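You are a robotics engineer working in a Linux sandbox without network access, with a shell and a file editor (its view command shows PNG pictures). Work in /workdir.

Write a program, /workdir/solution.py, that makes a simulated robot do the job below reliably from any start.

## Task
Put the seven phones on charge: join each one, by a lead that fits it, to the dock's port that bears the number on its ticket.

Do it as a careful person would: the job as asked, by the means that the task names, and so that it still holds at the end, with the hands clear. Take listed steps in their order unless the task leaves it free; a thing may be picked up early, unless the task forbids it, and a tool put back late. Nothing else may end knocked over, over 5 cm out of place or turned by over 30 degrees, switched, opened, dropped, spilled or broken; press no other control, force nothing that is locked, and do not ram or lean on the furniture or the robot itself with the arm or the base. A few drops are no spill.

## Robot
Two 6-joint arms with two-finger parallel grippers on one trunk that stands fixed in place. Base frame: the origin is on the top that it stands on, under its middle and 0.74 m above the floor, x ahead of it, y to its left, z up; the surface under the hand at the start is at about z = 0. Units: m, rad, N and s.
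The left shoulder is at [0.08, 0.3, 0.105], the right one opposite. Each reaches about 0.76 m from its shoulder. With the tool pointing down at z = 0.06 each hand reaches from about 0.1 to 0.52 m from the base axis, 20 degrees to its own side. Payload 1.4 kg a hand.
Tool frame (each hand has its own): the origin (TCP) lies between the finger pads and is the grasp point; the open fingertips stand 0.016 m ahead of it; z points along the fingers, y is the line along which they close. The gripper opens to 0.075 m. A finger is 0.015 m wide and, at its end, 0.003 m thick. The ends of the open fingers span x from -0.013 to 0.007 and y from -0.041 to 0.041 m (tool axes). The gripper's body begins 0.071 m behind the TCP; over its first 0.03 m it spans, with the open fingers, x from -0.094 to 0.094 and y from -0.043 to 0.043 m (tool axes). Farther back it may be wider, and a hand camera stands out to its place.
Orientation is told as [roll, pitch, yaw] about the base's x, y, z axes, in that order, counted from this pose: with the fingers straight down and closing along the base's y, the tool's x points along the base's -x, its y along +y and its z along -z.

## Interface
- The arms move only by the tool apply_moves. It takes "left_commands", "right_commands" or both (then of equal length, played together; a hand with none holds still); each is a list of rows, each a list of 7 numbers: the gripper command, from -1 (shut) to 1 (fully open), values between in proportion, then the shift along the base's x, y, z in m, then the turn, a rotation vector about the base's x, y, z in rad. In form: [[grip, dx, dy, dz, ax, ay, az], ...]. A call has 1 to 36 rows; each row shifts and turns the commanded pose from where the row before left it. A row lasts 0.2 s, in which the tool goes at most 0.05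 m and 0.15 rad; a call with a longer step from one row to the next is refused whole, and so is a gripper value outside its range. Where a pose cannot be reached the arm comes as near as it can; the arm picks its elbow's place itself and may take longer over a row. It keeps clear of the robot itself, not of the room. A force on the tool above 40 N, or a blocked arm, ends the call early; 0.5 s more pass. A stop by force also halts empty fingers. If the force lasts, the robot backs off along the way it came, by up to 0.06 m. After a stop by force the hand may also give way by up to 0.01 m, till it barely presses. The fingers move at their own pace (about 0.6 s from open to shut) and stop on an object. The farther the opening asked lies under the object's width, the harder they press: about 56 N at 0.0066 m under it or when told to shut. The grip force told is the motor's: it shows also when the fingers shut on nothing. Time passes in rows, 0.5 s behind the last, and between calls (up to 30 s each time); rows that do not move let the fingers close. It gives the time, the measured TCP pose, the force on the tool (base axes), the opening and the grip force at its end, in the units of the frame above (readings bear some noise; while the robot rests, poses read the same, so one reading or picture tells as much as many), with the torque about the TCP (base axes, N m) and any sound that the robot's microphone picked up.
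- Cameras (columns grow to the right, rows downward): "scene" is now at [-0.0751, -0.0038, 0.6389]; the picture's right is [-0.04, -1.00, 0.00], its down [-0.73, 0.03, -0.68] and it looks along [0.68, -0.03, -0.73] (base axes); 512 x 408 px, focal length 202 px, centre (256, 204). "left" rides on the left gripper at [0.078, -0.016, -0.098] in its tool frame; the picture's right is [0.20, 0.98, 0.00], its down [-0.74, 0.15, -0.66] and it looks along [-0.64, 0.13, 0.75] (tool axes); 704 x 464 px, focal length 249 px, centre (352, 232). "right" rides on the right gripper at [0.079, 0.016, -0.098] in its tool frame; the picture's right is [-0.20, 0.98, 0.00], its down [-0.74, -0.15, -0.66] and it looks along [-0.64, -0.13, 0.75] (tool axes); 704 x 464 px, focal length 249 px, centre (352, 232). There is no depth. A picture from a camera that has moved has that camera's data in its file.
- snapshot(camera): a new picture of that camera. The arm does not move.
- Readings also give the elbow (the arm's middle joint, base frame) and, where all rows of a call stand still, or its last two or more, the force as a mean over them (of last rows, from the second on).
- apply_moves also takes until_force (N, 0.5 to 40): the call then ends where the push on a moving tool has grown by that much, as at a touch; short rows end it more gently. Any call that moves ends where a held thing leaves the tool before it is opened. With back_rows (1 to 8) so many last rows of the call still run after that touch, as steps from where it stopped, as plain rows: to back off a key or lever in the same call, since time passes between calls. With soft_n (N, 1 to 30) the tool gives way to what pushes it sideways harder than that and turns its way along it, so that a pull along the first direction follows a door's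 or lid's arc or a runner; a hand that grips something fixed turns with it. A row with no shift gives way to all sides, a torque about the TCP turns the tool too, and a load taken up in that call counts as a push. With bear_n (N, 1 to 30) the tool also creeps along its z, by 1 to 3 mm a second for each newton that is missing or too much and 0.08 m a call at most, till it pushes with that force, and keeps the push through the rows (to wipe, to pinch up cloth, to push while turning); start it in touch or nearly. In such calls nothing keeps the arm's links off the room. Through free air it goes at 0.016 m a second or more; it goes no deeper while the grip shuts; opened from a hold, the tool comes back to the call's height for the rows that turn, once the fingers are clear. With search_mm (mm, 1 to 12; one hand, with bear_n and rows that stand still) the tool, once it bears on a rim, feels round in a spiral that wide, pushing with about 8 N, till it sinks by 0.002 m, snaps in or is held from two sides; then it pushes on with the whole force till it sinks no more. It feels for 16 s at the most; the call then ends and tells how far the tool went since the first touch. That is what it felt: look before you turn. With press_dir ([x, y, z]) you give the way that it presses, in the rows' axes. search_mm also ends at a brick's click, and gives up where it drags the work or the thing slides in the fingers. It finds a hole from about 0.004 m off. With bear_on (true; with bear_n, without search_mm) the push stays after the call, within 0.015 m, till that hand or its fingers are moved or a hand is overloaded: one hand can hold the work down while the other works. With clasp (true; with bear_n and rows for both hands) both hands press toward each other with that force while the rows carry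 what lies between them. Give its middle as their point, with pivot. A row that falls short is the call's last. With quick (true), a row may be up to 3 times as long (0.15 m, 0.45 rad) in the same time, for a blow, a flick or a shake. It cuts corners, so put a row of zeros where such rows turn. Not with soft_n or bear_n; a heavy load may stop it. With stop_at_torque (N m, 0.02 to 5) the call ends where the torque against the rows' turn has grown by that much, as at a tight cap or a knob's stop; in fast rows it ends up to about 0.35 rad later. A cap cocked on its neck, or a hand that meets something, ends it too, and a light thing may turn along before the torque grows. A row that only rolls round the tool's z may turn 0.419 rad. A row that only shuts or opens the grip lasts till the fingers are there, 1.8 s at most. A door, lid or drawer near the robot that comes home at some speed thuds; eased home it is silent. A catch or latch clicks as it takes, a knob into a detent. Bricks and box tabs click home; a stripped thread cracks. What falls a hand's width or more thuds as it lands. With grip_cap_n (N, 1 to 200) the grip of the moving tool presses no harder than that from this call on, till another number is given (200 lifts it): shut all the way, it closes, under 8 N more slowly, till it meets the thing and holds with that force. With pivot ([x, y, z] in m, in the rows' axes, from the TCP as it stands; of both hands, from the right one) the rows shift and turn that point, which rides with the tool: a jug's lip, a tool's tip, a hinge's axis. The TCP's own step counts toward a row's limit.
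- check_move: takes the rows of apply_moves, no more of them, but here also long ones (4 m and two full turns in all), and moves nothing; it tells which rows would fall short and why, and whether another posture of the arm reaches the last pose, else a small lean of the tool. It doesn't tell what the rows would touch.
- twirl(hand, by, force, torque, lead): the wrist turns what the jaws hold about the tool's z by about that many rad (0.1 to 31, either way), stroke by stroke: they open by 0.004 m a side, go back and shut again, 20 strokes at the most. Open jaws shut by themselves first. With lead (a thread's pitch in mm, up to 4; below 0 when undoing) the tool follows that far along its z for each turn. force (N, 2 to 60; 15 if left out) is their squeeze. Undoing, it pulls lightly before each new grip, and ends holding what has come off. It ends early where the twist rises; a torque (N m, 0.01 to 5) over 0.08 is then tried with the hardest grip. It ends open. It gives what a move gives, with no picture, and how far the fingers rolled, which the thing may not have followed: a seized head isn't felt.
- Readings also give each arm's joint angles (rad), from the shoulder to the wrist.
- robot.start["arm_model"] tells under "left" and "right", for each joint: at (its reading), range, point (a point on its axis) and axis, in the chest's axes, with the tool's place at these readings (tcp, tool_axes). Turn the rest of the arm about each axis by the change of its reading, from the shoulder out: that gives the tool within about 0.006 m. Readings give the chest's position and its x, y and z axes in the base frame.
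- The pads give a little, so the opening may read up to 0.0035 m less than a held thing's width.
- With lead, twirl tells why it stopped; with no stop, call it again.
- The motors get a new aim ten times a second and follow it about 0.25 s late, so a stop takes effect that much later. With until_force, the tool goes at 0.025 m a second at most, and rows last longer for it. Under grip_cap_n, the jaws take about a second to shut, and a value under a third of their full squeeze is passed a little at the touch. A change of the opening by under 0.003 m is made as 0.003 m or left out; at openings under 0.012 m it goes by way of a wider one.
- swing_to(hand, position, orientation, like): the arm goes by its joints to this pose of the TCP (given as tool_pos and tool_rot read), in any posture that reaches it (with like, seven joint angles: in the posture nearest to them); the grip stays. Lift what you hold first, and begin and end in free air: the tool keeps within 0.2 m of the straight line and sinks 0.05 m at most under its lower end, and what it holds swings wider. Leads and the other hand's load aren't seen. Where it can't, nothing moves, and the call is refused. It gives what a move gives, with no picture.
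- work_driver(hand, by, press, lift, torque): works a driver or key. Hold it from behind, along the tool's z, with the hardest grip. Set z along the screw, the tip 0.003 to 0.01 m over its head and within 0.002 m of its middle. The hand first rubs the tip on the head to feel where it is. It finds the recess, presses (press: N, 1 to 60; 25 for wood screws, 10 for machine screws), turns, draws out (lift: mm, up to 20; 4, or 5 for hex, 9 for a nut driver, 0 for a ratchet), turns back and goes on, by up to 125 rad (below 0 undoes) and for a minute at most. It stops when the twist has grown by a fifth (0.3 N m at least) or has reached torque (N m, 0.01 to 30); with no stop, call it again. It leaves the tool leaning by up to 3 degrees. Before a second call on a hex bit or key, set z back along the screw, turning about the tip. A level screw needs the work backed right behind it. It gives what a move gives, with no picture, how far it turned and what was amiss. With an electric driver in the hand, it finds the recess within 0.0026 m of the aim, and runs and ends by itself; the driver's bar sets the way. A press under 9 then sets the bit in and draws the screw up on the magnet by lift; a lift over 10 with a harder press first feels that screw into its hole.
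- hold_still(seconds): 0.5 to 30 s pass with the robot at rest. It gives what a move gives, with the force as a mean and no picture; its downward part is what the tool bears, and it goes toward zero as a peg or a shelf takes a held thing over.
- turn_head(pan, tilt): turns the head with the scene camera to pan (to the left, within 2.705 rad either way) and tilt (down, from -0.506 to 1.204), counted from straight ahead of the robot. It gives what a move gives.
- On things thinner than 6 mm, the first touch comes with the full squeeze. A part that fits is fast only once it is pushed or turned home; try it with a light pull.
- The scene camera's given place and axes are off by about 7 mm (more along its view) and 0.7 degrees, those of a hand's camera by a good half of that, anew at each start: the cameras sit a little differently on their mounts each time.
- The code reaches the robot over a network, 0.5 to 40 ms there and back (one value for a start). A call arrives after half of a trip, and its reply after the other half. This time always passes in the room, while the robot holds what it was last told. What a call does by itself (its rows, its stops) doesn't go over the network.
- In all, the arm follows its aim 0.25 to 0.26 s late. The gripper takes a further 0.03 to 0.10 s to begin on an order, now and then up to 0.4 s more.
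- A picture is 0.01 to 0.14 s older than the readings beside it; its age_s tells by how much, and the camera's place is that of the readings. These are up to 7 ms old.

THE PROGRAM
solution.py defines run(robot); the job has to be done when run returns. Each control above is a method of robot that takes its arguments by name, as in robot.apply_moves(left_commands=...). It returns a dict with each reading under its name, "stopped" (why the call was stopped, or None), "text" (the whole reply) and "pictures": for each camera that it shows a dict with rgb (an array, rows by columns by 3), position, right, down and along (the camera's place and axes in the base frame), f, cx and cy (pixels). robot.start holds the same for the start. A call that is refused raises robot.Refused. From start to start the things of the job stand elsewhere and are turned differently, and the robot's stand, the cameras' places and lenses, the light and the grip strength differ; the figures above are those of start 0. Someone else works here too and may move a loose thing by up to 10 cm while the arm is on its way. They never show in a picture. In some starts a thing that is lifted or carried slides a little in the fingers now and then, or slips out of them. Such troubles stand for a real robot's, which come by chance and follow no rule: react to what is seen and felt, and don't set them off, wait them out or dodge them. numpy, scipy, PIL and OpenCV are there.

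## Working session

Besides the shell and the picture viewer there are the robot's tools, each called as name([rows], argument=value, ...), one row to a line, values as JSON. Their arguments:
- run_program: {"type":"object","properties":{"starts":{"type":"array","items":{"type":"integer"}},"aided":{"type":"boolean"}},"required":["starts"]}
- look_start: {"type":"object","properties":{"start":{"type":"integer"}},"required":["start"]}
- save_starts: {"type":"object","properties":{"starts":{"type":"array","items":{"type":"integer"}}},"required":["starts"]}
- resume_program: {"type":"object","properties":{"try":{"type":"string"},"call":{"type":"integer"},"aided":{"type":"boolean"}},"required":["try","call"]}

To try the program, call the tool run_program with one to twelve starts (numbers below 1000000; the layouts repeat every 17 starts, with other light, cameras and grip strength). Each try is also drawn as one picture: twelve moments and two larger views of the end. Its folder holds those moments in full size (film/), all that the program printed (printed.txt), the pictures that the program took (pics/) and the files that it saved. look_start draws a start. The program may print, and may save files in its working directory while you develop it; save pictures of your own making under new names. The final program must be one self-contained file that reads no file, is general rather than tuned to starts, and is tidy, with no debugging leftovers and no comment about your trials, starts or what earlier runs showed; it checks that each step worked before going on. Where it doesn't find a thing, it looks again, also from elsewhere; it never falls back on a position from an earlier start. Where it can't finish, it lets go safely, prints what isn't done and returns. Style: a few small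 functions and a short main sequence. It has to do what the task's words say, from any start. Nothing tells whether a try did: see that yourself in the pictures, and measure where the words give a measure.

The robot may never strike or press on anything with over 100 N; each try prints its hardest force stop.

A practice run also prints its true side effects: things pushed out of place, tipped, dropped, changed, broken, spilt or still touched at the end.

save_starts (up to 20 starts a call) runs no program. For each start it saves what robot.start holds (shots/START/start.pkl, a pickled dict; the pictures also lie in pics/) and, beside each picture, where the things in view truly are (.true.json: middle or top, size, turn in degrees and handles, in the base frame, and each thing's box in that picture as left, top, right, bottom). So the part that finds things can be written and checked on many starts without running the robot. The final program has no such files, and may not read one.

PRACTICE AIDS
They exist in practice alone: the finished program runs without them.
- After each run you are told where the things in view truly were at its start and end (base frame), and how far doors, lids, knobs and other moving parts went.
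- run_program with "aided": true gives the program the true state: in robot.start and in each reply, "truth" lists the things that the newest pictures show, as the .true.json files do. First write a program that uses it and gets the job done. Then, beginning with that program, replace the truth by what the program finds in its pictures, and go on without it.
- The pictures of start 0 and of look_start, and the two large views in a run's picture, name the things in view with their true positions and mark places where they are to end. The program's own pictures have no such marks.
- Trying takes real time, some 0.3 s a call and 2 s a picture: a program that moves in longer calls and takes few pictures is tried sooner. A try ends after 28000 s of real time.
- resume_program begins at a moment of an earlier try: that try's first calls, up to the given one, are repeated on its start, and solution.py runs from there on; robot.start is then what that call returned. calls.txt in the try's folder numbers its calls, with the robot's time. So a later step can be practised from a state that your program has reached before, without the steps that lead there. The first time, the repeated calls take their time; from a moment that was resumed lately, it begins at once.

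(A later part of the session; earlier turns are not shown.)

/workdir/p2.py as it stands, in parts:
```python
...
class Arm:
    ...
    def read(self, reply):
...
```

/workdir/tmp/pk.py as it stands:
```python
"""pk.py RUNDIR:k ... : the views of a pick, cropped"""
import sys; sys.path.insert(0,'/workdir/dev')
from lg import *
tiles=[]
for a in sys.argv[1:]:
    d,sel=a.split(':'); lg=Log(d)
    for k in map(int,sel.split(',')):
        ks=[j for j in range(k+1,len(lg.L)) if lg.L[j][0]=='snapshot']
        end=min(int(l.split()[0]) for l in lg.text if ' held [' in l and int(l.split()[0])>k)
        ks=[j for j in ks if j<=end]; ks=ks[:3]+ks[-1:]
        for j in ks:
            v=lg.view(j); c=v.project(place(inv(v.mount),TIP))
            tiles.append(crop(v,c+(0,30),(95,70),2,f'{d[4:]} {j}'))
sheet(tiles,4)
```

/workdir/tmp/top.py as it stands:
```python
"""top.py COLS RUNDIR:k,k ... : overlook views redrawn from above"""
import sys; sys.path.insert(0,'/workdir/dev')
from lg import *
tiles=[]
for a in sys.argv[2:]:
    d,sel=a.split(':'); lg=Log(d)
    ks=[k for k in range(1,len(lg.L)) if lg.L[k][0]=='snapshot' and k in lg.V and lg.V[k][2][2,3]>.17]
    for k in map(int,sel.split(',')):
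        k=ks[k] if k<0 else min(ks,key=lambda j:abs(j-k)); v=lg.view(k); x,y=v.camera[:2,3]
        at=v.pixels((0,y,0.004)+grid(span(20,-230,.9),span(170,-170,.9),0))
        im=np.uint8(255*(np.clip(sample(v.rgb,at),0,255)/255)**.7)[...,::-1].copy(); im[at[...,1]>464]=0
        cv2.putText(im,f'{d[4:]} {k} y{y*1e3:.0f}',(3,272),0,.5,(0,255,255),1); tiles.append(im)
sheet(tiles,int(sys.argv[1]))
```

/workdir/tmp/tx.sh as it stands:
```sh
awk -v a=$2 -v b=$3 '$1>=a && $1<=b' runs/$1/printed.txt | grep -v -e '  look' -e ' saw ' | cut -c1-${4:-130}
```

```bash
cd /workdir; python tmp/sum.py 026 -q
```

```text
026_start51 END 13 in 1288 1864s 23:whitW(-142,254,-5)y-0.4 n3.8/t2.5 n3.8/t2.2 n3.5/t2.9 OK | 67:whitS(-139,192,-68)P lay-84,264 | redW+ 121:redS(-47,161,-5)P lay-99,132 | whitS+ redS+ blacS+ yellW+ 299:yellR(-31,-209,7) SWEEP OK | 376:greeW(-126,-246,105)y-0.4 w0.0z4.2 SWEEP | 423:greeW(-91,-259,-52)y0.4 w0.0z3.9 | 438:greeW(-112,-278,-45)y-0.4 !468blk p2 OK | greeS+ blacW+ 585:greyW(-47,105,2)P lay-88,92 | blueW+ 649:blueS(-66,-156,-47)y0.4 LAG24 !667pop LAG45 !673pop OK | cc734:cyellW MISSING | 751:yellW(-10,-128,-37)tug86y0.4 w0.0z3.1 lay-196,-136 | 782:yellW(-11,-127,-30)tug96y0.4 w0.0z4.0 lay-206,-136 | 806:yellW(-11,-128,-28)tug76y0.4 w0.0z3.0 lay-186,-136 | 829:yellW(-14,-128,-23)tug86y0.4t0.45 w0.0z3.4 lay-166,-132 | 858:greyW(-59,91,-5)y0.4 OK | greyR+ 945:yellW(-26,-132,-35)tug56y0.4 lay-121,-132 | yellW+ ccccccc1131:cblacS MISSING SWEEP | 1177:blacS(-12,-12,-107)NOGRASP SWEEP | 1216:blacS NOTFOUND | 1217:cblacS MISSING SWEEP | 1264:blacS NOTFOUND | 1265:cblacS MISSING
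026_start52 END 10 in 1500 2066s 23:whitS(-44,296,-28)P lay-114,340 | whitW+ 85:redS(-47,215,-13)P lay-84,176 | redW+ 139:redS(-35,160,-10)P lay-84,264 | 166:whitS(-21,317,20)tug82 lay-147,352 | whitS+ redS+ 273:blacS(-108,-95,0)y0.4 w11.3z5.6 p3 OK | yellW+ yellR+ 430:greeS(-71,-297,10)P lay-84,-352 | greeW+ 486:greeS(-34,-367,-10) !520blk !536blk p2 OK | blacW+ blueW+ 630:blueS(-52,-154,-45) LAG22 LAG38 !653pop p2 OK | cccc760:cblacS MISSING | 781:blacS(-10,-76,-103)NOGRASP SWEEP | 815:blacS NOTFOUND | 815:cblacS MISSING SWEEP | 859:blacS NOTFOUND | 859:cblacS MISSING SWEEP | 905:blacS(-4,-89,73)NOGRASP | 908:greyW(-129,82,30) lay-133,56 LAG20 p7 | 1035:greyW(-105,69,22) lay-130,80 LAG23 p7 | 1182:greyW(-105,86,0) !1283pop p5 OK | cc1338:cblueS MISSING | 1353:blueS(-13,4,23)y-0.4 n6.8/t6.8 n6.5/t7.3 n6.5/t6.3 !1391blk SUNK !1404pop, pop !1411reach lay-126,80 p7 | 1478:cblueW MISSING
026_start53 END 14 in 963 1212s 23:whitW(-115,300,25) w14.8z5.3 OK | 70:whitS(-39,248,5)P lay-84,264 | redW+ whitS+ 164:redS(-80,108,-17) w11.2z5.2 p3 OK | blacS+ yellW+ 299:yellR(-90,-216,-47) n-1.0 OK | 337:greeS(-58,-299,13)P lay-84,-352 | 354:greeW(-67,-261,13) p4 OK | greeS+ 460:blacW(-25,-6,-7) !499blk OK | blueW+ blueS+ 579:greyW(-12,99,-8)tug46t0.45 lay-126,48 | 597:greyW(-80,47,-7) w14.7z6.6 lay-88,44 | 619:greyW(-65,46,-2)y0.4 w0.0z11.5 | greyW+ 685:greyR(-36,74,47)y-0.4 OK | cccccccccccccc
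026_start54 END 14 in 944 1111s 23:whitS(-93,276,-23)P lay-84,264 | whitW+ redW+ whitS+ redS+ 209:blacW(-41,-73,-2)P lay-118,24 | blacS+ yellW+ yellR+ 348:greeS(-53,-302,8)P lay-84,-352 | greeW+ greeS+ blacW+ 499:greyR(-60,62,-37)P lay-84,44 | 515:greyW(-35,94,-22)P lay-88,88 | 531:blueW(-33,10,8) !561blk OK | blueS+ greyW+ 645:greyR(-22,24,2)tug42 lay-107,64 | greyR+ cccccccccccccc
026_start55 END 14 in 939 1117s 23:whitW(-144,267,0) !52blk p2 OK | 75:whitS(-131,222,-50)P lay-84,264 | redW+ 127:redS(-31,180,5)P lay-84,132 | whitS+ 181:redS(-59,121,-32)y0.4 !216blk p2 OK | 240:blacW(-38,-79,-23)P lay-88,-52 | blacS+ 294:yellW(-127,-155,23) !324blk OK | yellR+ 371:greeS(-51,-283,5)P lay-84,-352 | greeW+ greeS+ blacW+ blueW+ blueS+ greyW+ 639:greyR(-25,47,37)tug52y-0.4 lay-117,76 | greyR+ cccccccccccccc
026_start58 END 12 in 1579 1885s whitW+ 69:whitS(-44,235,-20)P lay-84,264 | redW+ whitS+ 164:redS(-51,148,-28)y0.4 OK | 210:blacW(-47,-68,23)P lay-133,28 | blacS+ yellW+ yellR+ 346:greeS(-102,-315,-50)P lay-84,-264 | 367:greeW(-31,-220,-47)tug56 w0.0z3.2 lay-136,-220 | 392:greeW(-28,-221,-23)tug46 lay-111,-228 | 415:greeW(-68,-254,-45) lay-88,-296 p7 | 547:greeW(-57,-325,-55)tug46 lay-111,-248 | 566:greeW(-80,-319,-53) !615blk lay-88,-308 p7 | greeS+ blacW+ blueW+ blueS+ 847:greyW(-95,94,-8)y0.4 w14.6z7.2 lay-85,84 | greyW+ 920:greyR(-18,32,28)tug52 w0.0z6.1 lay-117,64 | 941:greyR(-15,27,28)tug52 !947pop lay-117,60 | c976:cblueS MISSING | 990:blueS(-21,-27,-2)y-0.4 lay-82,0 p7 | 1126:blueS(-55,3,-32) w5.9z4.3 lay-126,60 EDGE | 1157:blueS(-105,68,28) w5.9z3.7 lay-84,0 EDGE | 1182:greyR(-9,3,-5)P lay-84,44 | 1205:blueS(-78,22,0)y-0.4 w5.9z3.1 lay-126,52 EDGE | 1221:greyR(-38,83,30) lay-84,88 p7 | 1332:greyR(-52,98,15) w8.4z3.6 p4 OK | 1415:greeW(-77,-322,-98)y0.4 w0.0z2.5 | 1430:greeW(-81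,-339,-83)y0.4 n4.5 n4.8 n4.8 lay-85,-308 LAG21 | 1472:greeW(-49,-326,-55)y0.4 lay-85,-308 p7
026_start60 END 13 in 1417 1819s whitW+ 62:greyR(-34,162,-10)P lay-84,76 | 80:greyW(-24,201,-2)P lay-133,68 | 101:whitS(-53,231,-25)P lay-84,264 | redW+ whitS+ 210:redS(-87,119,-47)y0.4 p2 OK | 266:blacW(-41,-76,17)P lay-88,-52 | 285:yellR(-118,-137,-10)P lay-84,-200 | 303:yellW(-100,-87,23)Py0.4 w14.6z6.3 lay-85,-172 | blacS+ 365:yellW(-79,-173,-50) !422blk lay-88,-132 p7 | 469:yellW(-58,-137,-13) !503blk !519blk !533blk !567blk !581blk lay-85,-132 p7 | 596:yellW(-59,-135,-10) lay-88,-132 p7 | 694:yellW(-59,-134,-5) lay-85,-132 p7 | 795:yellW(-61,-134,-10) w0.0z3.0 | 818:yellW(-53,-157,-20)P lay-88,-132 | 834:yellR(-71,-188,-32) !861blk p2 OK | 884:greeS(-41,-296,-13)P lay-129,-264 | 901:greeW(-60,-252,-25) !936blk p3 OK | 959:greeS(-22,-281,32)tug82 lay-147,-264 | 979:greeS(-34,-336,-22) !1010blk OK | 1015:blacW(-77,-6,58)tug46 lay-111,-52 | 1031:blacW(-52,-30,20) !1066blk p2 OK | blueW+ blueS+ 1168:greyW(-104,64,-23)y0.4 w15.1z5.7 !1222blk !1238blk lay-85,44 p7 | greyW+ greyR+ 1368:yellW(-9,-146,0)tug46 lay-141,-132 | 1391:yellW(-36,-68,37)tug56 lay-121,-132
026_start62 END 14 in 1264 1610s 23:whitW(-66,299,2) !58blk OK | 65:whitS(-40,238,-17)P lay-84,264 | redW+ 124:redS(-25,176,0)P lay-114,56 | whitS+ redS+ blacS+ yellW+ yellR+ greeW+ greeS+ 428:blacW(-17,-56,-22)tug46 lay-111,36 | blacW+ 497:greyR(-73,80,-13)P lay-84,44 | 514:greyW(-62,118,-7)P lay-88,88 | blueW+ 577:blueS(-78,-135,163)y3.1 lay-82,-44 LAG33 SWEEP | 635:blueS(-166,61,120)y-0.4 w0.0z5.1 SWEEP | 685:blueS(-99,-61,-45) w0.0z4.0 | 704:blueS(-115,-79,-58)tug52y0.4t0.45 w0.0z4.0 lay-117,-28 | 728:blueS(-112,-76,-52)y0.4 w0.0z4.8 lay-82,-24 | greyW+ greyR+ 838:blueS(-125,-90,-60)tug42y0.4t0.45 w0.0z3.9 lay-152,-8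 | 865:blueS(-124,-88,-55)tug62 w0.0z4.5 lay-172,-8 | 891:blueS(-111,-84,-38) w11.0z5.5 n4.8/t3.4 n4.8/t3.7 n4.8/t3.4 lay-84,8 p7 | blueS+ cc1059:cwhitW !1070blk | c1091:cyellW !1103blk | ccccccc1222:cgreeS !1234blk | c
026_start63 END 14 in 1468 1828s 23:whitW(-167,169,0) !58blk p2 OK | 83:redR(-53,191,-32)P w11.2z3.0 | 98:redW(-31,225,-32)P lay-103,172 | 118:redW(-81,162,-43)P lay-88,132 | 135:redR(-39,173,-7)P w11.2z2.8 | redW+ 198:redS(-42,170,-23)P lay-84,132 | whitS+ 250:redS(-59,114,-40)y0.4 p2 OK | blacS+ yellW+ yellR+ 415:greeS(-95,-309,-5)P lay-84,-352 | 432:greeW(-89,-268,7) !462blk OK | greeS+ blacW+ blueW+ 606:greyW(-93,42,-5)P lay-88,88 | 627:greyR(-86,27,-5)Ptug42 lay-107,44 | 644:blueS(-12,3,-28)y0.4 OK | greyW+ 730:greyR(-22,33,37)tug52 !741pop lay-117,64 | c772:cblueS MISSING | 787:blueS(-19,-28,-8)tug42 lay-107,-4 | 804:blueS(-60,-27,-22) w5.9z2.7 lay-84,0 EDGE | 828:blueS(-66,-22,-35) w5.9z3.6 lay-84,0 EDGE | 852:blueS(-65,-17,-28) w6.2z3.1 lay-84,4 EDGE | 871:greyR(-44,105,70) lay-84,88 LAG27 p7 | 1004:greyR(-12,103,28)y-0.4 w8.4z4.1 lay-82,88 p7 | 1122:greyR(-49,112,15) n9.5/t6.4 n9.2/t5.6 n9.0/t5.0 lay-84,88 p7 | greyR+ 1263:blueS(-82,-23,-35)y0.4 p2 OK | ccc1357:credW !1369blk | ccccc
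026_start64 END 14 in 974 1225s whitW+ 62:whitS(-58,228,-15)P lay-84,264 | 78:redW(-97,192,-50) !107blk p2 OK | 132:greyR(-21,119,20)P lay-84,44 | 149:greyW(-36,157,22)P lay-88,88 | 168:whitS(-19,230,-22)tug42 lay-107,176 | whitS+ redS+ 272:blacW(-79,-83,-15)P lay-88,-60 | blacS+ yellW+ yellR+ greeW+ greeS+ blacW+ 536:blueW(-73,-10,65)y-0.4 w14.6z9.7 lay-85,16 | blueW+ 594:blueS(-63,36,38) p4 OK | greyW+ 700:greyR(-68,40,68)y-0.4 OK | cccccc839:cblueW !851blk | ccccccc
026_start65 END 14 in 1150 1364s whitW+ 64:whitS(-91,217,-45)P lay-84,264 | 80:redW(-140,176,13)y0.4 w14.6z6.1 lay-85,212 | redW+ whitS+ redS+ 220:blacW(-61,-82,20)P lay-88,36 | blacS+ yellW+ 313:yellR(-21,-199,30)y-0.4 OK | 350:greeS(-78,-307,-25)P lay-84,-264 | 372:greeW(-46,-216,-17) lay-88,-232 p7 | 463:greeW(-51,-243,-20) p3 OK | 527:greeS(-21,-310,-5) w11.0z5.9 lay-84,-352 !541pop | 549:cgreeW MISSING | greeW+ greeS+ blacW+ 694:greyR(-30,90,-5)P lay-84,44 | 711:greyW(-51,133,173)Py3.1 lay-85,88 | blueW+ blueS+ greyW+ 852:greyR(-23,40,35)tug42y-0.4 lay-107,72 | greyR+ cccccccccccccc
026_start67 END 14 in 1046 1291s whitW+ 60:whitS(-117,221,-28)P lay-84,264 | redW+ 126:redS(-23,189,-10)P lay-84,132 | whitS+ 182:redS(-66,110,-60)y0.4 p3 OK | blacS+ yellW+ yellR+ 353:greeS(-58,-302,10)P lay-84,-352 | greeW+ greeS+ 449:blacW(-12,-45,0)tug46 lay-111,-44 | blacW+ 516:blueW(-100,39,2) w14.9z6.4 lay-103,116 | blueW+ blueS+ greyW+ 654:greyR(-16,47,45)tug52y-0.4 !665pop lay-117,76 | c691:cblueS MISSING | 706:blueS(-8,-16,-7)tug42 lay-107,16 | blueS+ 760:greyR(-34,114,60)y-0.4 OK | cccccccccccccc
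```

```bash
cd /workdir; cat tmp/pf.py; python tmp/pf.py 026 | cut -c1-330
```

```text
import re,glob,sys,numpy as np
np.set_printoptions(precision=1,suppress=True,linewidth=200)
def arrs(l): return [np.array(x.split(),float) for x in re.findall(r'\[([-\d\. e]+)\]',l)]
f=lambda a:','.join('%.1f'%v for v in a)
for d in sum([sorted(glob.glob(f'runs/{a}_start*')) for a in sys.argv[1:]],[]):
    for part in open(d+'/printed.txt').read().split(' == ')[1:]:
        w=part.split(); P=part.split(' peck ')[1:]
        if len(P)<4 and not (P and 'SEATED' not in part): continue
        n=[l for l in part.split('\n') if ' nose ' in l]; h=[l for l in part.split('\n') if ' held [' in l][0]
        print(d[9:],h.split()[0],w[0],w[1],'held',f(arrs(h)[0][[0,1,2,5]]),'nose',n[-1].split()[3],n[-1].split()[5],*[f(a) for a in arrs(n[-1])])
        o=[]
        for p in P:
            g=[arrs(l) for l in p.split('\n') if ' go ' in l]; m=max(g,key=lambda a:a[0][0])
            o.append(f(g[0][0][:3])+'>%.1f'%m[0][0]+(' t'+f(g[0][1][1:3])+'>%.1f'%m[1][0] if len(g[0])>2 and len(m)>2 else ''))
        print('     ',' | '.join(o))
start52 918 grey wide held 17.3,-2.5,-30.5,-0.5 nose 0.8 0.0148 -1.0,-0.4,0.5,0.1,-0.1,0.9
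      0.4,-0.5,-0.7>3.3 t0.4,-0.0>2.3 | 1.5,0.5,1.4>2.6 t1.1,2.3>1.3 | 1.3,0.8,2.1>2.7 t1.1,2.0>1.3 | 1.2,0.8,0.8>2.9 t1.1,-0.0>2.3 | 1.8,0.1,0.5>3.0 t0.1,-0.0>2.3 | 1.7,0.7,0.2>3.0 t1.1,0.3>2.3 | 1.4,0.7,0.0>3.1 t1.1,0.3>2.3
start52 1051 grey wide held 15.3,-0.0,-29.6,0.1 nose 1.5 0.0148 -0.0,0.0,1.4,-1.4,-0.9,0.3
      -3.0,0.8,-0.8>0.4 t1.4,0.3>0.3 | -1.7,0.8,2.7>-0.4 t1.4,3.3>-0.7 | -1.9,0.8,2.3>-0.5 t1.4,2.3>-0.7 | -1.5,0.7,-1.1>0.4 t1.4,-0.7>0.3 | -1.3,-0.9,0.9>-0.7 t-0.6,1.3>-0.7 | -1.9,0.5,0.3>-0.2 t1.4,-0.0>0.3 | -1.8,0.3,0.2>0.1 t0.4,-0.0>0.3
start52 1192 grey wide held 16.9,-3.0,-30.3,-0.1 nose 0.8 0.0148 -0.8,0.1,0.2,-1.0,0.2,0.3
      -3.4,-0.8,-2.7>-2.9 t-0.6,-3.0>-2.7 | -0.3,-0.5,2.3>3.7 t0.4,2.0>3.3 | 0.0,-0.4,1.2>4.1 t0.4,0.4>4.3 | -3.5,-1.6,-5.1>-0.2 t-0.6,-5.6>-0.7 | 0.5,-0.8,1.0>9.0 t-0.9,0.7>9.3
start52 1365 blue slim held 10.1,-1.0,-24.1,0.0 nose 6.5 0.0113 -5.3,-0.6,6.3,-0.4,-14.7,0.7
      10.4,0.8,7.0>122.1 t0.6,15.5>114.5 | 24.9,-13.0,15.7>150.3 t-12.8,24.4>144.4 | 12.0,1.9,7.1>146.8 t1.9,16.5>141.8 | 4.5,2.3,-5.8>4.8 t3.1,3.0>-0.6 | 10.4,-2.1,1.3>10.5 t-1.9,10.2>5.4 | 10.5,2.7,1.7>10.5 t3.1,11.2>5.3 | 5.0,-1.3,-3.2>5.0 t-0.7,6.0>-0.6
start53 363 green wide held 16.7,-0.8,-30.0,-0.2 nose 0.8 0.0148
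      -0.9,0.1,-1.9>-0.7 | -1.1,1.4,-0.0>-0.7 | -1.4,2.2,2.3>-0.9 | -0.2,0.0,-0.1>8.1
start58 424 green wide held 16.6,0.7,-29.9,-0.2 nose 1.2 0.0146
      0.8,0.3,1.4>2.3 | -0.1,0.3,1.6>2.0 | -0.0,-1.0,1.6>3.8 | -0.7,-1.4,1.6>3.4 | -1.7,-3.0,-1.3>-0.8 | -1.3,3.2,-0.1>-1.0 | -0.1,-0.1,1.6>2.3
start58 575 green wide held 16.8,2.4,-30.4,-0.2 nose 1.5 0.0146
      0.1,-0.2,1.8>1.0 | -0.1,-0.3,1.6>1.0 | -0.8,-0.8,1.7>1.1 | -1.8,0.3,-6.3>-1.3 | -2.1,-1.9,-1.9>-1.1 | -2.0,2.1,-1.7>-1.2 | -0.9,0.3,1.7>2.4
start58 999 blue slim held 13.1,-3.4,-27.1,-0.0 nose 2.3 0.0112 2.1,-1.1,0.7,0.7,12.0,-1.8
      -2.4,1.3,2.4>0.9 t0.9,0.5>2.5 | 0.4,-0.2,2.3>0.5 t-0.1,-0.3>2.5 | -0.0,-0.2,2.4>-0.0 t-0.1,-0.3>1.5 | 0.9,0.4,-6.2>3.2 t-0.1,-8.5>5.4 | -2.4,-2.4,-0.1>-2.4 t-1.8,-2.5>-0.6 | -2.4,2.7,-1.4>-2.4 t3.2,-3.5>-0.6 | -2.1,-1.5,2.4>0.9 t-0.8,0.5>2.4
start58 1230 grey round held 13.2,-2.0,-25.5,-0.2 nose 0.5 0.0078 0.3,-0.3,0.3,-0.5,9.6,0.9
      1.5,-0.2,1.9>2.9 t0.2,0.1>2.6 | 1.4,-0.2,1.9>2.9 t-0.1,0.1>2.6 | 1.4,-0.1,1.9>2.9 t-0.1,0.1>2.6 | 0.1,3.3,-2.1>0.1 t2.9,-4.2>-0.4 | 1.5,-0.1,1.9>2.9 t-0.1,0.1>2.6 | 0.6,0.8,-0.7>4.3 t0.9,-1.9>4.6 | 3.4,-0.3,1.7>3.5 t-0.1,0.1>3.6
start58 1344 grey round held 12.9,0.0,-26.3,0.2 nose 0.5 0.0084 1.3,0.9,-0.6,-0.1,10.8,1.0
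      0.5,0.1,1.8>2.1 t-0.1,-0.2>2.6 | 1.1,0.2,1.4>2.3 t-0.3,0.1>2.6 | 0.2,0.3,1.5>2.2 t-0.3,0.1>2.6 | 0.7,0.4,0.5>9.7 t-0.3,-0.3>9.8
start58 1485 green wide held 14.9,-0.0,-30.1,0.0 nose 2.3 0.0146
      -6.5,-0.6,-6.2>-6.3 | -5.4,-0.2,1.7>-2.8 | -2.4,0.2,2.6>-2.0 | -5.9,-1.2,-7.9>-5.5 | -5.9,-3.7,-3.6>-5.5 | -5.6,0.7,-0.8>-5.2 | -5.4,0.8,0.3>-5.1
start60 374 yellow wide held 17.8,-0.8,-31.0,-0.1 nose 0.8 0.0148
      -0.0,-0.5,1.8>1.1 | -0.1,-0.6,1.7>1.0 | -0.2,0.1,1.9>1.0 | 0.2,-0.5,1.5>0.9 | -1.5,-1.3,-5.5>-1.5 | -1.6,3.5,-4.2>-1.4 | 0.2,0.2,1.5>1.0
start60 482 yellow wide held 15.8,0.0,-29.1,0.2 nose 0.5 0.0148
      0.4,-0.5,1.4>2.9 | 0.7,0.2,1.4>2.9 | 0.4,0.1,1.5>3.2 | -0.7,0.4,-4.5>-0.6 | -0.8,-2.1,-1.6>-0.6 | 0.3,0.7,1.2>5.5 | 0.7,0.7,2.0>3.1
start60 605 yellow wide held 16.1,-0.1,-28.8,-0.0 nose 2.5 0.0151
      -1.7,0.5,2.2>-0.5 | -3.2,-0.2,-5.6>-2.8 | -0.8,0.2,2.9>-0.6 | -3.0,0.4,-6.8>-2.9 | -3.0,-1.6,-1.0>-2.9 | -3.0,2.6,-1.0>-2.9 | -1.2,0.2,3.0>-0.4
start60 707 yellow wide held 15.7,0.0,-29.2,0.2 nose 0.8 0.0148
      1.6,0.2,2.5>3.1 | 0.7,-0.4,-0.2>0.9 | 1.7,-0.5,2.4>3.1 | 0.4,-0.7,-3.0>0.6 | 0.4,-2.5,-0.0>0.6 | 0.5,1.8,0.6>0.8 | 1.3,-0.2,2.4>3.1
start60 1179 grey wide held 11.3,-5.0,-28.6,0.2 nose 1.2 0.0148 5.0,-0.7,-0.1,-1.3,2.2,0.6
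      -2.9,0.8,0.8>-2.3 t0.2,0.7>2.3 | -4.8,-1.1,-1.2>-4.7 t-0.8,-1.6>0.3 | -3.6,-0.0,0.8>-2.0 t0.2,0.7>2.3 | -3.0,1.0,0.2>-1.8 t1.2,-0.0>2.3 | -4.8,-1.6,-2.0>-4.7 t-1.8,-2.0>0.3 | -5.1,1.2,-4.3>-4.9 t1.2,-4.3>-0.7 | -5.0,0.0,-1.8>-4.8 t0.2,-2.6>-0.7
start62 904 blue slim held 9.2,-3.6,-27.3,0.2 nose 4.8 0.011 0.5,0.6,3.4,-0.5,0.3,-0.6
      -0.2,-0.5,-0.1>-0.2 t0.7,4.4>-0.2 | -0.2,-0.2,1.8>-0.2 t0.7,6.4>-0.2 | -0.1,0.3,1.2>-0.1 t1.7,6.4>-0.2 | -0.4,-0.8,-1.6>-0.1 t-0.3,3.4>-0.2 | -0.2,0.3,0.4>-0.1 t0.7,5.4>-0.2 | -0.2,1.2,0.9>-0.1 t1.7,5.6>-0.2 | -0.2,-0.7,-0.1>-0.2 t0.7,4.6>-0.2
start63 881 grey round held 15.7,-1.3,-28.7,-0.0 nose 1.8 0.0081 1.7,1.2,0.8,-0.7,10.3,0.7
      0.7,-0.5,1.4>2.0 t1.2,-0.2>2.6 | 0.4,-0.3,1.4>1.9 t0.9,-0.2>2.6 | 0.4,-0.0,1.4>1.9 t0.9,-0.2>2.6 | 0.6,0.3,-0.1>2.1 t1.9,-1.2>2.6 | -0.1,0.1,-0.4>4.2 t0.6,-0.1>5.7 | 3.2,-0.0,-0.5>3.3 t0.6,-0.1>4.7 | 0.3,0.2,-0.4>4.4 t0.6,-0.3>5.7
start63 1015 grey round held 12.7,0.1,-26.5,0.7 nose 2.0 0.0084 1.7,2.1,-0.8,-0.6,15.7,1.9
      0.3,-0.4,4.6>0.6 t1.2,0.2>2.2 | -0.7,-0.7,-4.5>6.7 t0.2,-9.1>8.5 | -0.4,0.4,2.3>1.1 t0.9,0.3>2.5 | 0.2,0.3,2.1>1.2 t0.9,0.5>2.5 | 0.0,0.4,1.6>1.1 t0.6,-0.2>2.6 | 0.1,0.4,1.6>1.2 t0.6,-0.2>2.5 | -1.6,3.3,-2.3>-1.5 t3.9,-3.5>0.5
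start63 1131 grey round held 14.7,1.2,-28.1,0.1 nose 9.0 0.0081 3.4,1.3,5.0,0.8,13.7,-0.7
      -1.5,0.3,-3.1>0.1 t0.6,0.2>2.2 | -2.5,-1.0,0.7>-2.4 t-0.4,4.2>0.2 | -2.5,0.9,0.9>-2.3 t1.6,4.2>0.2 | -1.5,0.4,-2.8>0.3 t0.9,-0.1>2.2 | -1.5,0.5,-2.1>0.5 t0.6,0.7>3.1 | -2.3,-2.9,-0.0>-2.1 t-2.4,2.7>0.0 | -1.0,0.3,-1.6>0.3 t0.9,0.1>1.9
start64 603 blue slim held 14.9,0.4,-28.2,0.3 nose -0.5 0.0111 -18.7,1.5,-5.5,-70.9,-0.4,164.6
      4.9,-1.7,4.8>5.1 t-1.5,5.8>-28.2 | 4.9,-0.0,2.0>5.0 t0.5,2.8>-28.2 | 4.9,0.1,4.3>5.1 t0.5,4.8>-28.2 | 4.2,-0.1,-0.9>11.5 t0.5,-0.2>-22.2
start65 381 green wide held 16.0,-1.9,-29.1,0.1 nose 1.0 0.0149
      -1.8,0.5,2.0>-1.2 | -4.3,-0.7,-4.5>-4.2 | -2.4,-0.1,1.9>-1.4 | -2.3,0.4,1.5>-1.5 | -4.5,-2.1,-4.5>-4.2 | -4.1,2.2,-2.3>-4.1 | -2.5,0.2,1.2>-1.4
```

```bash
cd /workdir; bash tmp/tx.sh 026_start52 918 965 170; echo; bash tmp/tx.sh 026_start60 1179 1225 170
```

```text
918 1266s   held [17.3 -2.5 -30.5 -0.5 41.5 -0.5] width 0.0148 tip z 0.0034
919 1267s    lag [2.6 4.6 12.4 1.3 -0.8 -0.]
920 1268s    lag [0.3 -2.4 -5.8 -0.5 0.7 -0.2]
921 1270s    lag [-0.1 -1.8 -6.1 -0.5 0.8 -0.1]
922 1271s    lag [-2.1 -2.4 -6.6 -0.3 0.6 -0.2]
923 1272s    lag [-1.5 -4.1 -4.2 -0.2 0.4 0.1]
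924 1273s    lag [-2.7 -3.2 -3.8 -0. 0.1 0.5]
925 1274s    lag [-6.4 -8.2 -3.9 -1.6 1.2 0.3]
926 1275s    lag [-3.3 -5.2 -8.5 -1.2 1.2 0.1]
927 1275s   nose 0.8 width 0.0148 true [-1. -0.4 0.5 0.1 -0.1 0.9]
928 1277s    lag [1.4 3.3 3.5 0.7 -1. 0.2]
931 1279s    go 8 [-19.7 -2.2 -3.7 -1. 0.7 0.2] true [-20.7 -1.9 -3.7 0. 0. 0.] [-3. -1.2 -0.1]
933 1281s    go 15 [-13. -1.4 -3.8 -0.7 1.4 0.5] true [-13.7 -0.6 -3. -0. 1. 1.] [-3.3 0.4 0.5]
935 1283s    go 18 [-8.3 -1.1 -3. -0.5 0.8 0.3] true [-9.7 -0.6 -3. -0. 1. 1.] [-5.1 -4. 0.7]
937 1285s    go 19 [-5.9 -1.4 -1. -0.3 0.1 -0.2] true [-6.7 -0.9 -0.7 0. 0. 0.] [-5.2 -2.4 0.5]
939 1288s    go 17 [-4.4 -0.9 0.1 -0.1 -0.2 -0.3] true [-5.7 0.1 0.3 0. 0. 0.] [-1.5 0.1 0.3]
939 1288s   peck [-0. 0.]
941 1290s    go 31 [0.4 -0.5 -0.7 -0.3 0.7 0.4] true [-0.7 0.4 -0. -0. 1. 1.] [-5.8 -1.4 0.6]
943 1292s    go 56 [1.8 -0.2 -0.1 -0.4 0.3 0.6] true [0.3 0.4 0.3 0. 0. 1.] [-11.6 -2.4 0.2]
945 1294s    go 81 [2.5 -0.2 -0.1 -0.7 0. 0.5] true [1.3 0.4 0.3 0. 0. 1.] [-12.9 0. 0.9]
947 1296s    go 101 [2.9 -0.3 -0.1 -1.1 -0.1 0.6] true [2.3 0.4 0.3 0. 0. 1.] [-19.6 -4.3 0.6]
949 1297s    go 116 [3. -0.3 -0.1 -1.1 -0.1 0.6] true [2.3 0.4 0.3 0. 0. 1.] [-19.2 0.2 3.2]
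951 1298s    go 120 [3.1 -0.4 -0.2 -1.2 -0.1 0.7] true [2.3 0.4 0.3 0. 0. 1.] [-25.2 -2.2 2.6]
953 1300s    go 122 [3. -0.3 -0.1 -1.2 -0. 0.8] true [2.3 0.4 0.3 0. 0. 1.] [-21.8 -6.5 1.9]
955 1302s    go 118 [3.1 -0.5 -0.1 -1.3 -0. 0.8] true [2.3 0.4 0.3 0. 0. 1.] [-24.2 -0.5 0.2]
957 1303s   wide search
957 1303s    go 122 [3.3 -0.5 -0.1 -1.4 0.9 1.] true [2.3 0.4 0.3 0. 0. 1.] [-31.3 -4.1 6.6]
959 1305s    go 126 [3.1 -0.4 -0. -1.5 0.9 1.1] true [2.3 0.4 0.3 0. 0. 1.] [-23.7 -2.9 -0.4]
961 1310s   wide search
961 1310s    go 29 [1.8 -0.1 -0.1 -0.7 1.4 0.7] true [1.3 0.4 0.3 0. 0. 1.] [-6. -1.6 2.4]
961 1310s   peck [-0. 0.]
963 1313s    go 29 [1.5 0.5 1.4 0.1 1.3 0.2] true [0.3 1.1 2.3 0. 0. 0.] [-6.2 -2.1 0.9]
965 1315s    go 57 [2. 0.3 0.4 -0.2 1.3 0.5] true [1.3 0.4 -0. -0. 1. 1.] [-11.6 -2.1 -1.5]

1179 1548s   held [11.3 -5. -28.6 -1.3 42.6 0.2] width 0.0151 tip z 0.0057
1180 1548s    lag [5.1 7.1 13.8 2.2 -1.6 0.2]
1181 1549s    lag [-0.8 -4. -3.4 -1. 0.9 -0.2]
1182 1550s    lag [-0.8 -3.4 -4.5 -1.2 0.6 -0.2]
1183 1551s    lag [-1.2 -3.6 -4.4 -0.8 0.9 -0.1]
1184 1552s    lag [-1.4 -3.6 -3. -0.5 0.3 0.1]
1185 1553s    lag [-0.7 -4.1 -3.3 -0.4 0.5 -0.]
1186 1554s    lag [-0.8 -3.8 -3.9 -0.5 0.3 -0.]
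1187 1555s    lag [0.1 -4.9 -3.8 -0.6 0.3 -0.4]
1188 1556s    lag [-1.5 -4.3 -6.8 -0.9 0.8 -0.1]
1189 1556s   nose 1.2 width 0.0148 true [5. -0.7 -0.1 -1.3 2.2 0.6]
1190 1558s    lag [1. 0.3 3.3 0. -0.7 0.1]
1193 1560s    go 3 [-15.1 0.9 -2.1 -0.2 0. 0.1] true [-10.7 1.2 -3.3 0. 2. -1.] [-2.7 -0.5 -0.4]
1195 1562s    go 2 [-4.9 -0.8 0.9 -0. -0.1 0.1] true [0.3 -0.8 -0.3 0. 2. -1.] [-4.4 -0.7 2.7]
1197 1564s    go 1 [-4.9 0.3 0.9 0.5 0. 0.2] true [0.3 0.2 0.7 0. 2. -1.] [-2.1 0.1 -0.1]
1197 1564s   peck [-0. 0.]
1199 1567s    go 17 [-2.9 0.8 0.8 -0.3 0.9 0.6] true [2.3 0.2 0.7 0. 2. -1.] [-4.4 0.5 1.2]
1201 1569s    go 41 [-2.6 0.9 0.8 -0.3 0.5 0.3] true [2.3 0.2 0.7 0. 2. -1.] [-7.1 -0.9 0.1]
1203 1570s    go 66 [-2.3 0.7 0.8 -0.3 0.3 0.2] true [2.3 0.2 0.7 0. 2. -1.] [-11.9 -1.4 -0.4]
1205 1573s    go 8 [-3. 1. 0.8 -0.2 0.3 0.3] true [2.3 0.2 0.7 0. 2. -1.] [-1.3 1.8 3.2]
1205 1573s   peck [-0. 0.]
1207 1577s    go 19 [-4.8 -1.1 -1.2 -0.5 1.3 0.6] true [0.3 -0.8 -1.6 0. 3. -1.] [-4.9 -0.1 1.]
1209 1578s    go 41 [-4.8 -1. -1. -0.5 0.5 0.3] true [0.3 -0.8 -1.3 0. 2. -1.] [-4.9 -0.8 -0.3]
1211 1580s    go 66 [-4.7 -1. -1.2 -0.4 0.3 0.] true [0.3 -0.8 -1.3 0. 2. -1.] [-13.3 -2.3 -1.]
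1213 1583s    go 8 [-5.3 -0.7 -1.2 -0. 0. 0.1] true [0.3 -0.8 -2. 0. 1. -1.] [0. 1.4 0.7]
1213 1583s   peck [-0. 1.8]
1215 1588s    go 18 [-3.6 -0. 0.8 -0.2 1.1 0.6] true [1.3 0.2 0.7 0. 2. -1.] [-3.8 1. 2.5]
1217 1590s    go 41 [-2.6 0.3 0.8 -0.2 0.3 0.3] true [2.3 0.2 0.7 0. 2. -1.] [-5.5 0.2 0.]
1219 1591s    go 66 [-2. 0.4 0.7 -0.1 0.1 0.2] true [2.3 0.2 -0.3 0. 2. -1.] [-10.3 -0.6 2.]
1221 1593s    go 85 [-2. 0.4 0.7 -0.1 0.1 -0.1] true [2.3 -0.1 -0.3 0. 2. -2.] [-12.6 1.1 1.8]
1222 1595s !! right stopped in row 4 (right hand): the arm was blocked; the commanded pose is now the measured one
1223 1595s    go 107 [-4.9 0.4 0.7 -0. 1. -0.] true [0.3 -0.1 0.7 0. 2. -2.] [-0.9 0.5 0.3]
1225 1597s    go 5 [-6.8 -2.6 3.8 -0.1 -0.8 -0.4] true [-1.7 -3.1 3.3 0. 0. -2.] [-1.1 0. -0.4]
```

```bash
cd /workdir; cat tmp/ps.py | head -30; python - <<'E'
import re,glob,numpy as np,collections
def arrs(l): return [np.array(x.split(),float) for x in re.findall(r'\[([-\d\. e]+)\]',l)]
C=collections.defaultdict(collections.Counter); late=[]
for d in sorted(glob.glob('runs/02[56]_start*')):
    for part in open(d+'/printed.txt').read().split(' == ')[1:]:
        w=part.split()
        for p in part.split(' peck ')[1:]:
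            if 'heard: snap' not in p: continue
            g=[arrs(l) for l in p.split('heard: snap')[0].split('\n') if ' go ' in l]
            C[w[1]][len(g)]+=1
            if len(g)>5: late.append((d[9:],w[0],w[1],[a[0][0] for a in g]))
for k in C: print(k,sorted(C[k].items()))
for l in late: print(*l[:3],*l[3])
E
```

```text
import re,glob,sys,numpy as np,collections
def arrs(l): return [np.array(x.split(),float) for x in re.findall(r'\[([-\d\. e]+)\]',l)]
C=collections.defaultdict(collections.Counter); odd=[]; N=[]
for d in sum([sorted(glob.glob(f'runs/{a}_start*')) for a in sys.argv[1:]],[]):
    for part in open(d+'/printed.txt').read().split(' == ')[1:]:
        w=part.split(); k=w[1]
        ns=[l for l in part.split('\n') if ' nose ' in l]
        if ns and arrs(ns[0]): N.append((d[5:]+' '+w[0]+k[0],[float(l.split()[3]) for l in ns],arrs(ns[0])[0],part.count(' peck '),'SEATED' in part))
        for i,p in enumerate(part.split(' peck ')[1:]):
            gos=[l for l in p.split('\n') if ' go ' in l]
            if 'snap' in p.replace('without snap',''): C[k]['s%d'%p.split('snap')[0].count(' go ')]+=1
            else:
                n=sum(int(l.split()[3])>30 for l in gos); tag='blk' if 'blocked' in p else 'f'
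                if tag=='blk': n=p.split('blocked')[0].count(' go ')
                C[k][tag+str(n)]+=1
                if i<2 and '-v' in sys.argv: a=arrs(gos[0]); b=arrs(gos[min(n,len(gos)-1)]); odd.append(f"{d[9:]} {gos[0].split()[0]} {k} {tag}{n} {a[0][:3]} {b[0][:3]} "+(f'{a[1][[0,1,2,4]]} {b[1][:3]}' if len(a)>2 and len(b)>2 else ''))
for k in C: print(k,sorted(C[k].items()))
print(*odd,sep='\n')
for n in N:
    if abs(n[2][4])>3.5 or abs(n[1][-1]-.6)>1.5 or abs(n[2][0])>3: print(n[0],n[1],n[2][[0,2,4]],*n[3:])
print(len(N))
wide [(3, 1), (4, 113), (5, 49), (6, 1), (7, 2), (9, 1)]
slim [(3, 11), (4, 89), (5, 18), (7, 1), (8, 3)]
round [(3, 12), (4, 30), (5, 4), (8, 1)]
start18 red slim -1.3 -1.0 -0.4 0.6 0.7 1.6 1.4 1.4
start38 red slim -4.8 -4.1 -3.5 -2.2 -2.0 -1.4 -1.7
start41 green wide 0.4 1.9 2.8 3.2 3.6 4.0 4.1 4.1 6.2
start44 blue wide 2.5 4.4 5.5 6.1 6.5 6.9 6.9
start47 black slim -1.3 -0.8 0.3 1.3 1.2 1.3 1.5 2.0
start51 black wide -0.7 1.1 1.7 2.9 3.5 3.9 3.9
start52 red slim -0.8 -0.1 1.0 1.8 1.8 2.3 2.2 3.6
start58 grey round 0.7 2.1 2.6 3.0 3.2 3.7 3.7 3.6
start65 blue wide 0.4 2.0 2.5 3.2 4.1 4.8
```

```bash
cd /workdir; python tmp/top.py 4 026_start51:535,605,649,751 026_start52:545,590,630,781 026_start62:428,535,577,685 026_start58:367,415 026_start60:365,469
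```

```text
(no output)
```

View /workdir/tmp/a.png

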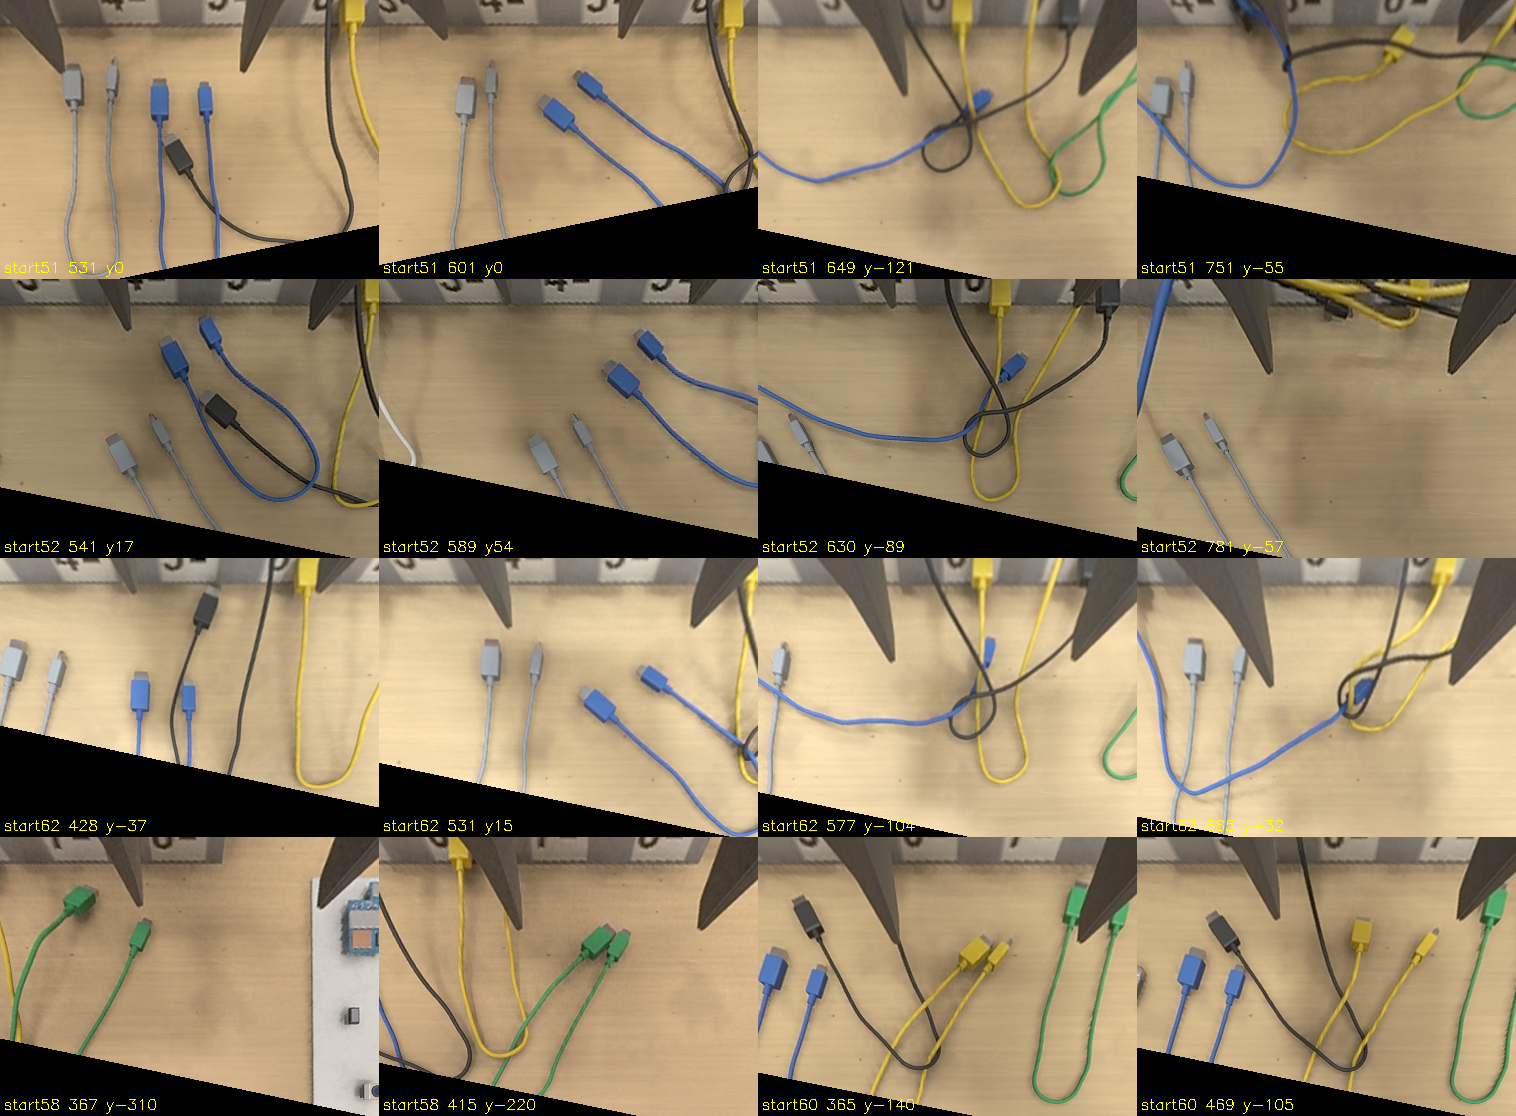

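```bash
cd /workdir; python tmp/pk.py 026_start63:730 026_start67:654 026_start58:920,941 026_start55:639; bash tmp/tx.sh 026_start63 729 745;  bash tmp/tx.sh 026_start67 654 668; bash tmp/tx.sh 026_start58 941 950
```

```text
730 946s   drawback 10.0 room 7
730 946s == grey round try 0 [-22 33 37] to [-13 88 0] q1.09 ('left', 0, 0.72, 52, False)
737 955s   down [1.6 1.7 7.8 0.2 -0.8 0.1]
739 956s   down [2.1 0.8 6. -0. -1. 0.1]
741 958s !! left heard: pop
743 960s   held [36.1 0.5 -48.6 0.2 43. 0.2] width 0.0019 tip z 0.0037
743 960s   lay [-117 64 0] 
744 961s    lag [0.6 0.4 14.5 -0.3 -0.7 -0.1]
745 962s    lag [0. 2.7 -1.3 1.2 -0.8 -0.2]
654 809s   drawback 6.4 room 14
654 809s == grey round try 0 [-16 47 45] to [-13 88 0] q1.00 ('left', -0.4, 0.72, 52, False)
661 817s   down [1.3 1. 7.7 -0.1 -0.9 0.2]
663 818s   down [1.9 0.5 5.8 -0.2 -1.1 0.2]
665 820s !! left heard: pop
667 822s   held [36.9 1.5 -48.3 0.4 42.8 0.1] width 0.0012 tip z 0.0032
667 822s   lay [-117 76 0] 
668 823s    lag [0.1 -0.6 12.1 -0.7 -1.1 0.2]
941 1132s   drawback 6.4 room 15
941 1132s == grey round try 1 [-15 27 28] to [-13 88 0] q0.98 ('right', 0, 0.72, 52, False)
947 1140s !! right heard: pop
948 1140s   down [-0.2 2.8 3.2 0.3 0.2 0.4]
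950 1141s   held [38.9 -2.3 -48.4 -0.3 41.3 -0.3] width 0.0014 tip z 0.0031
950 1141s   lay [-117 60 0] 
```

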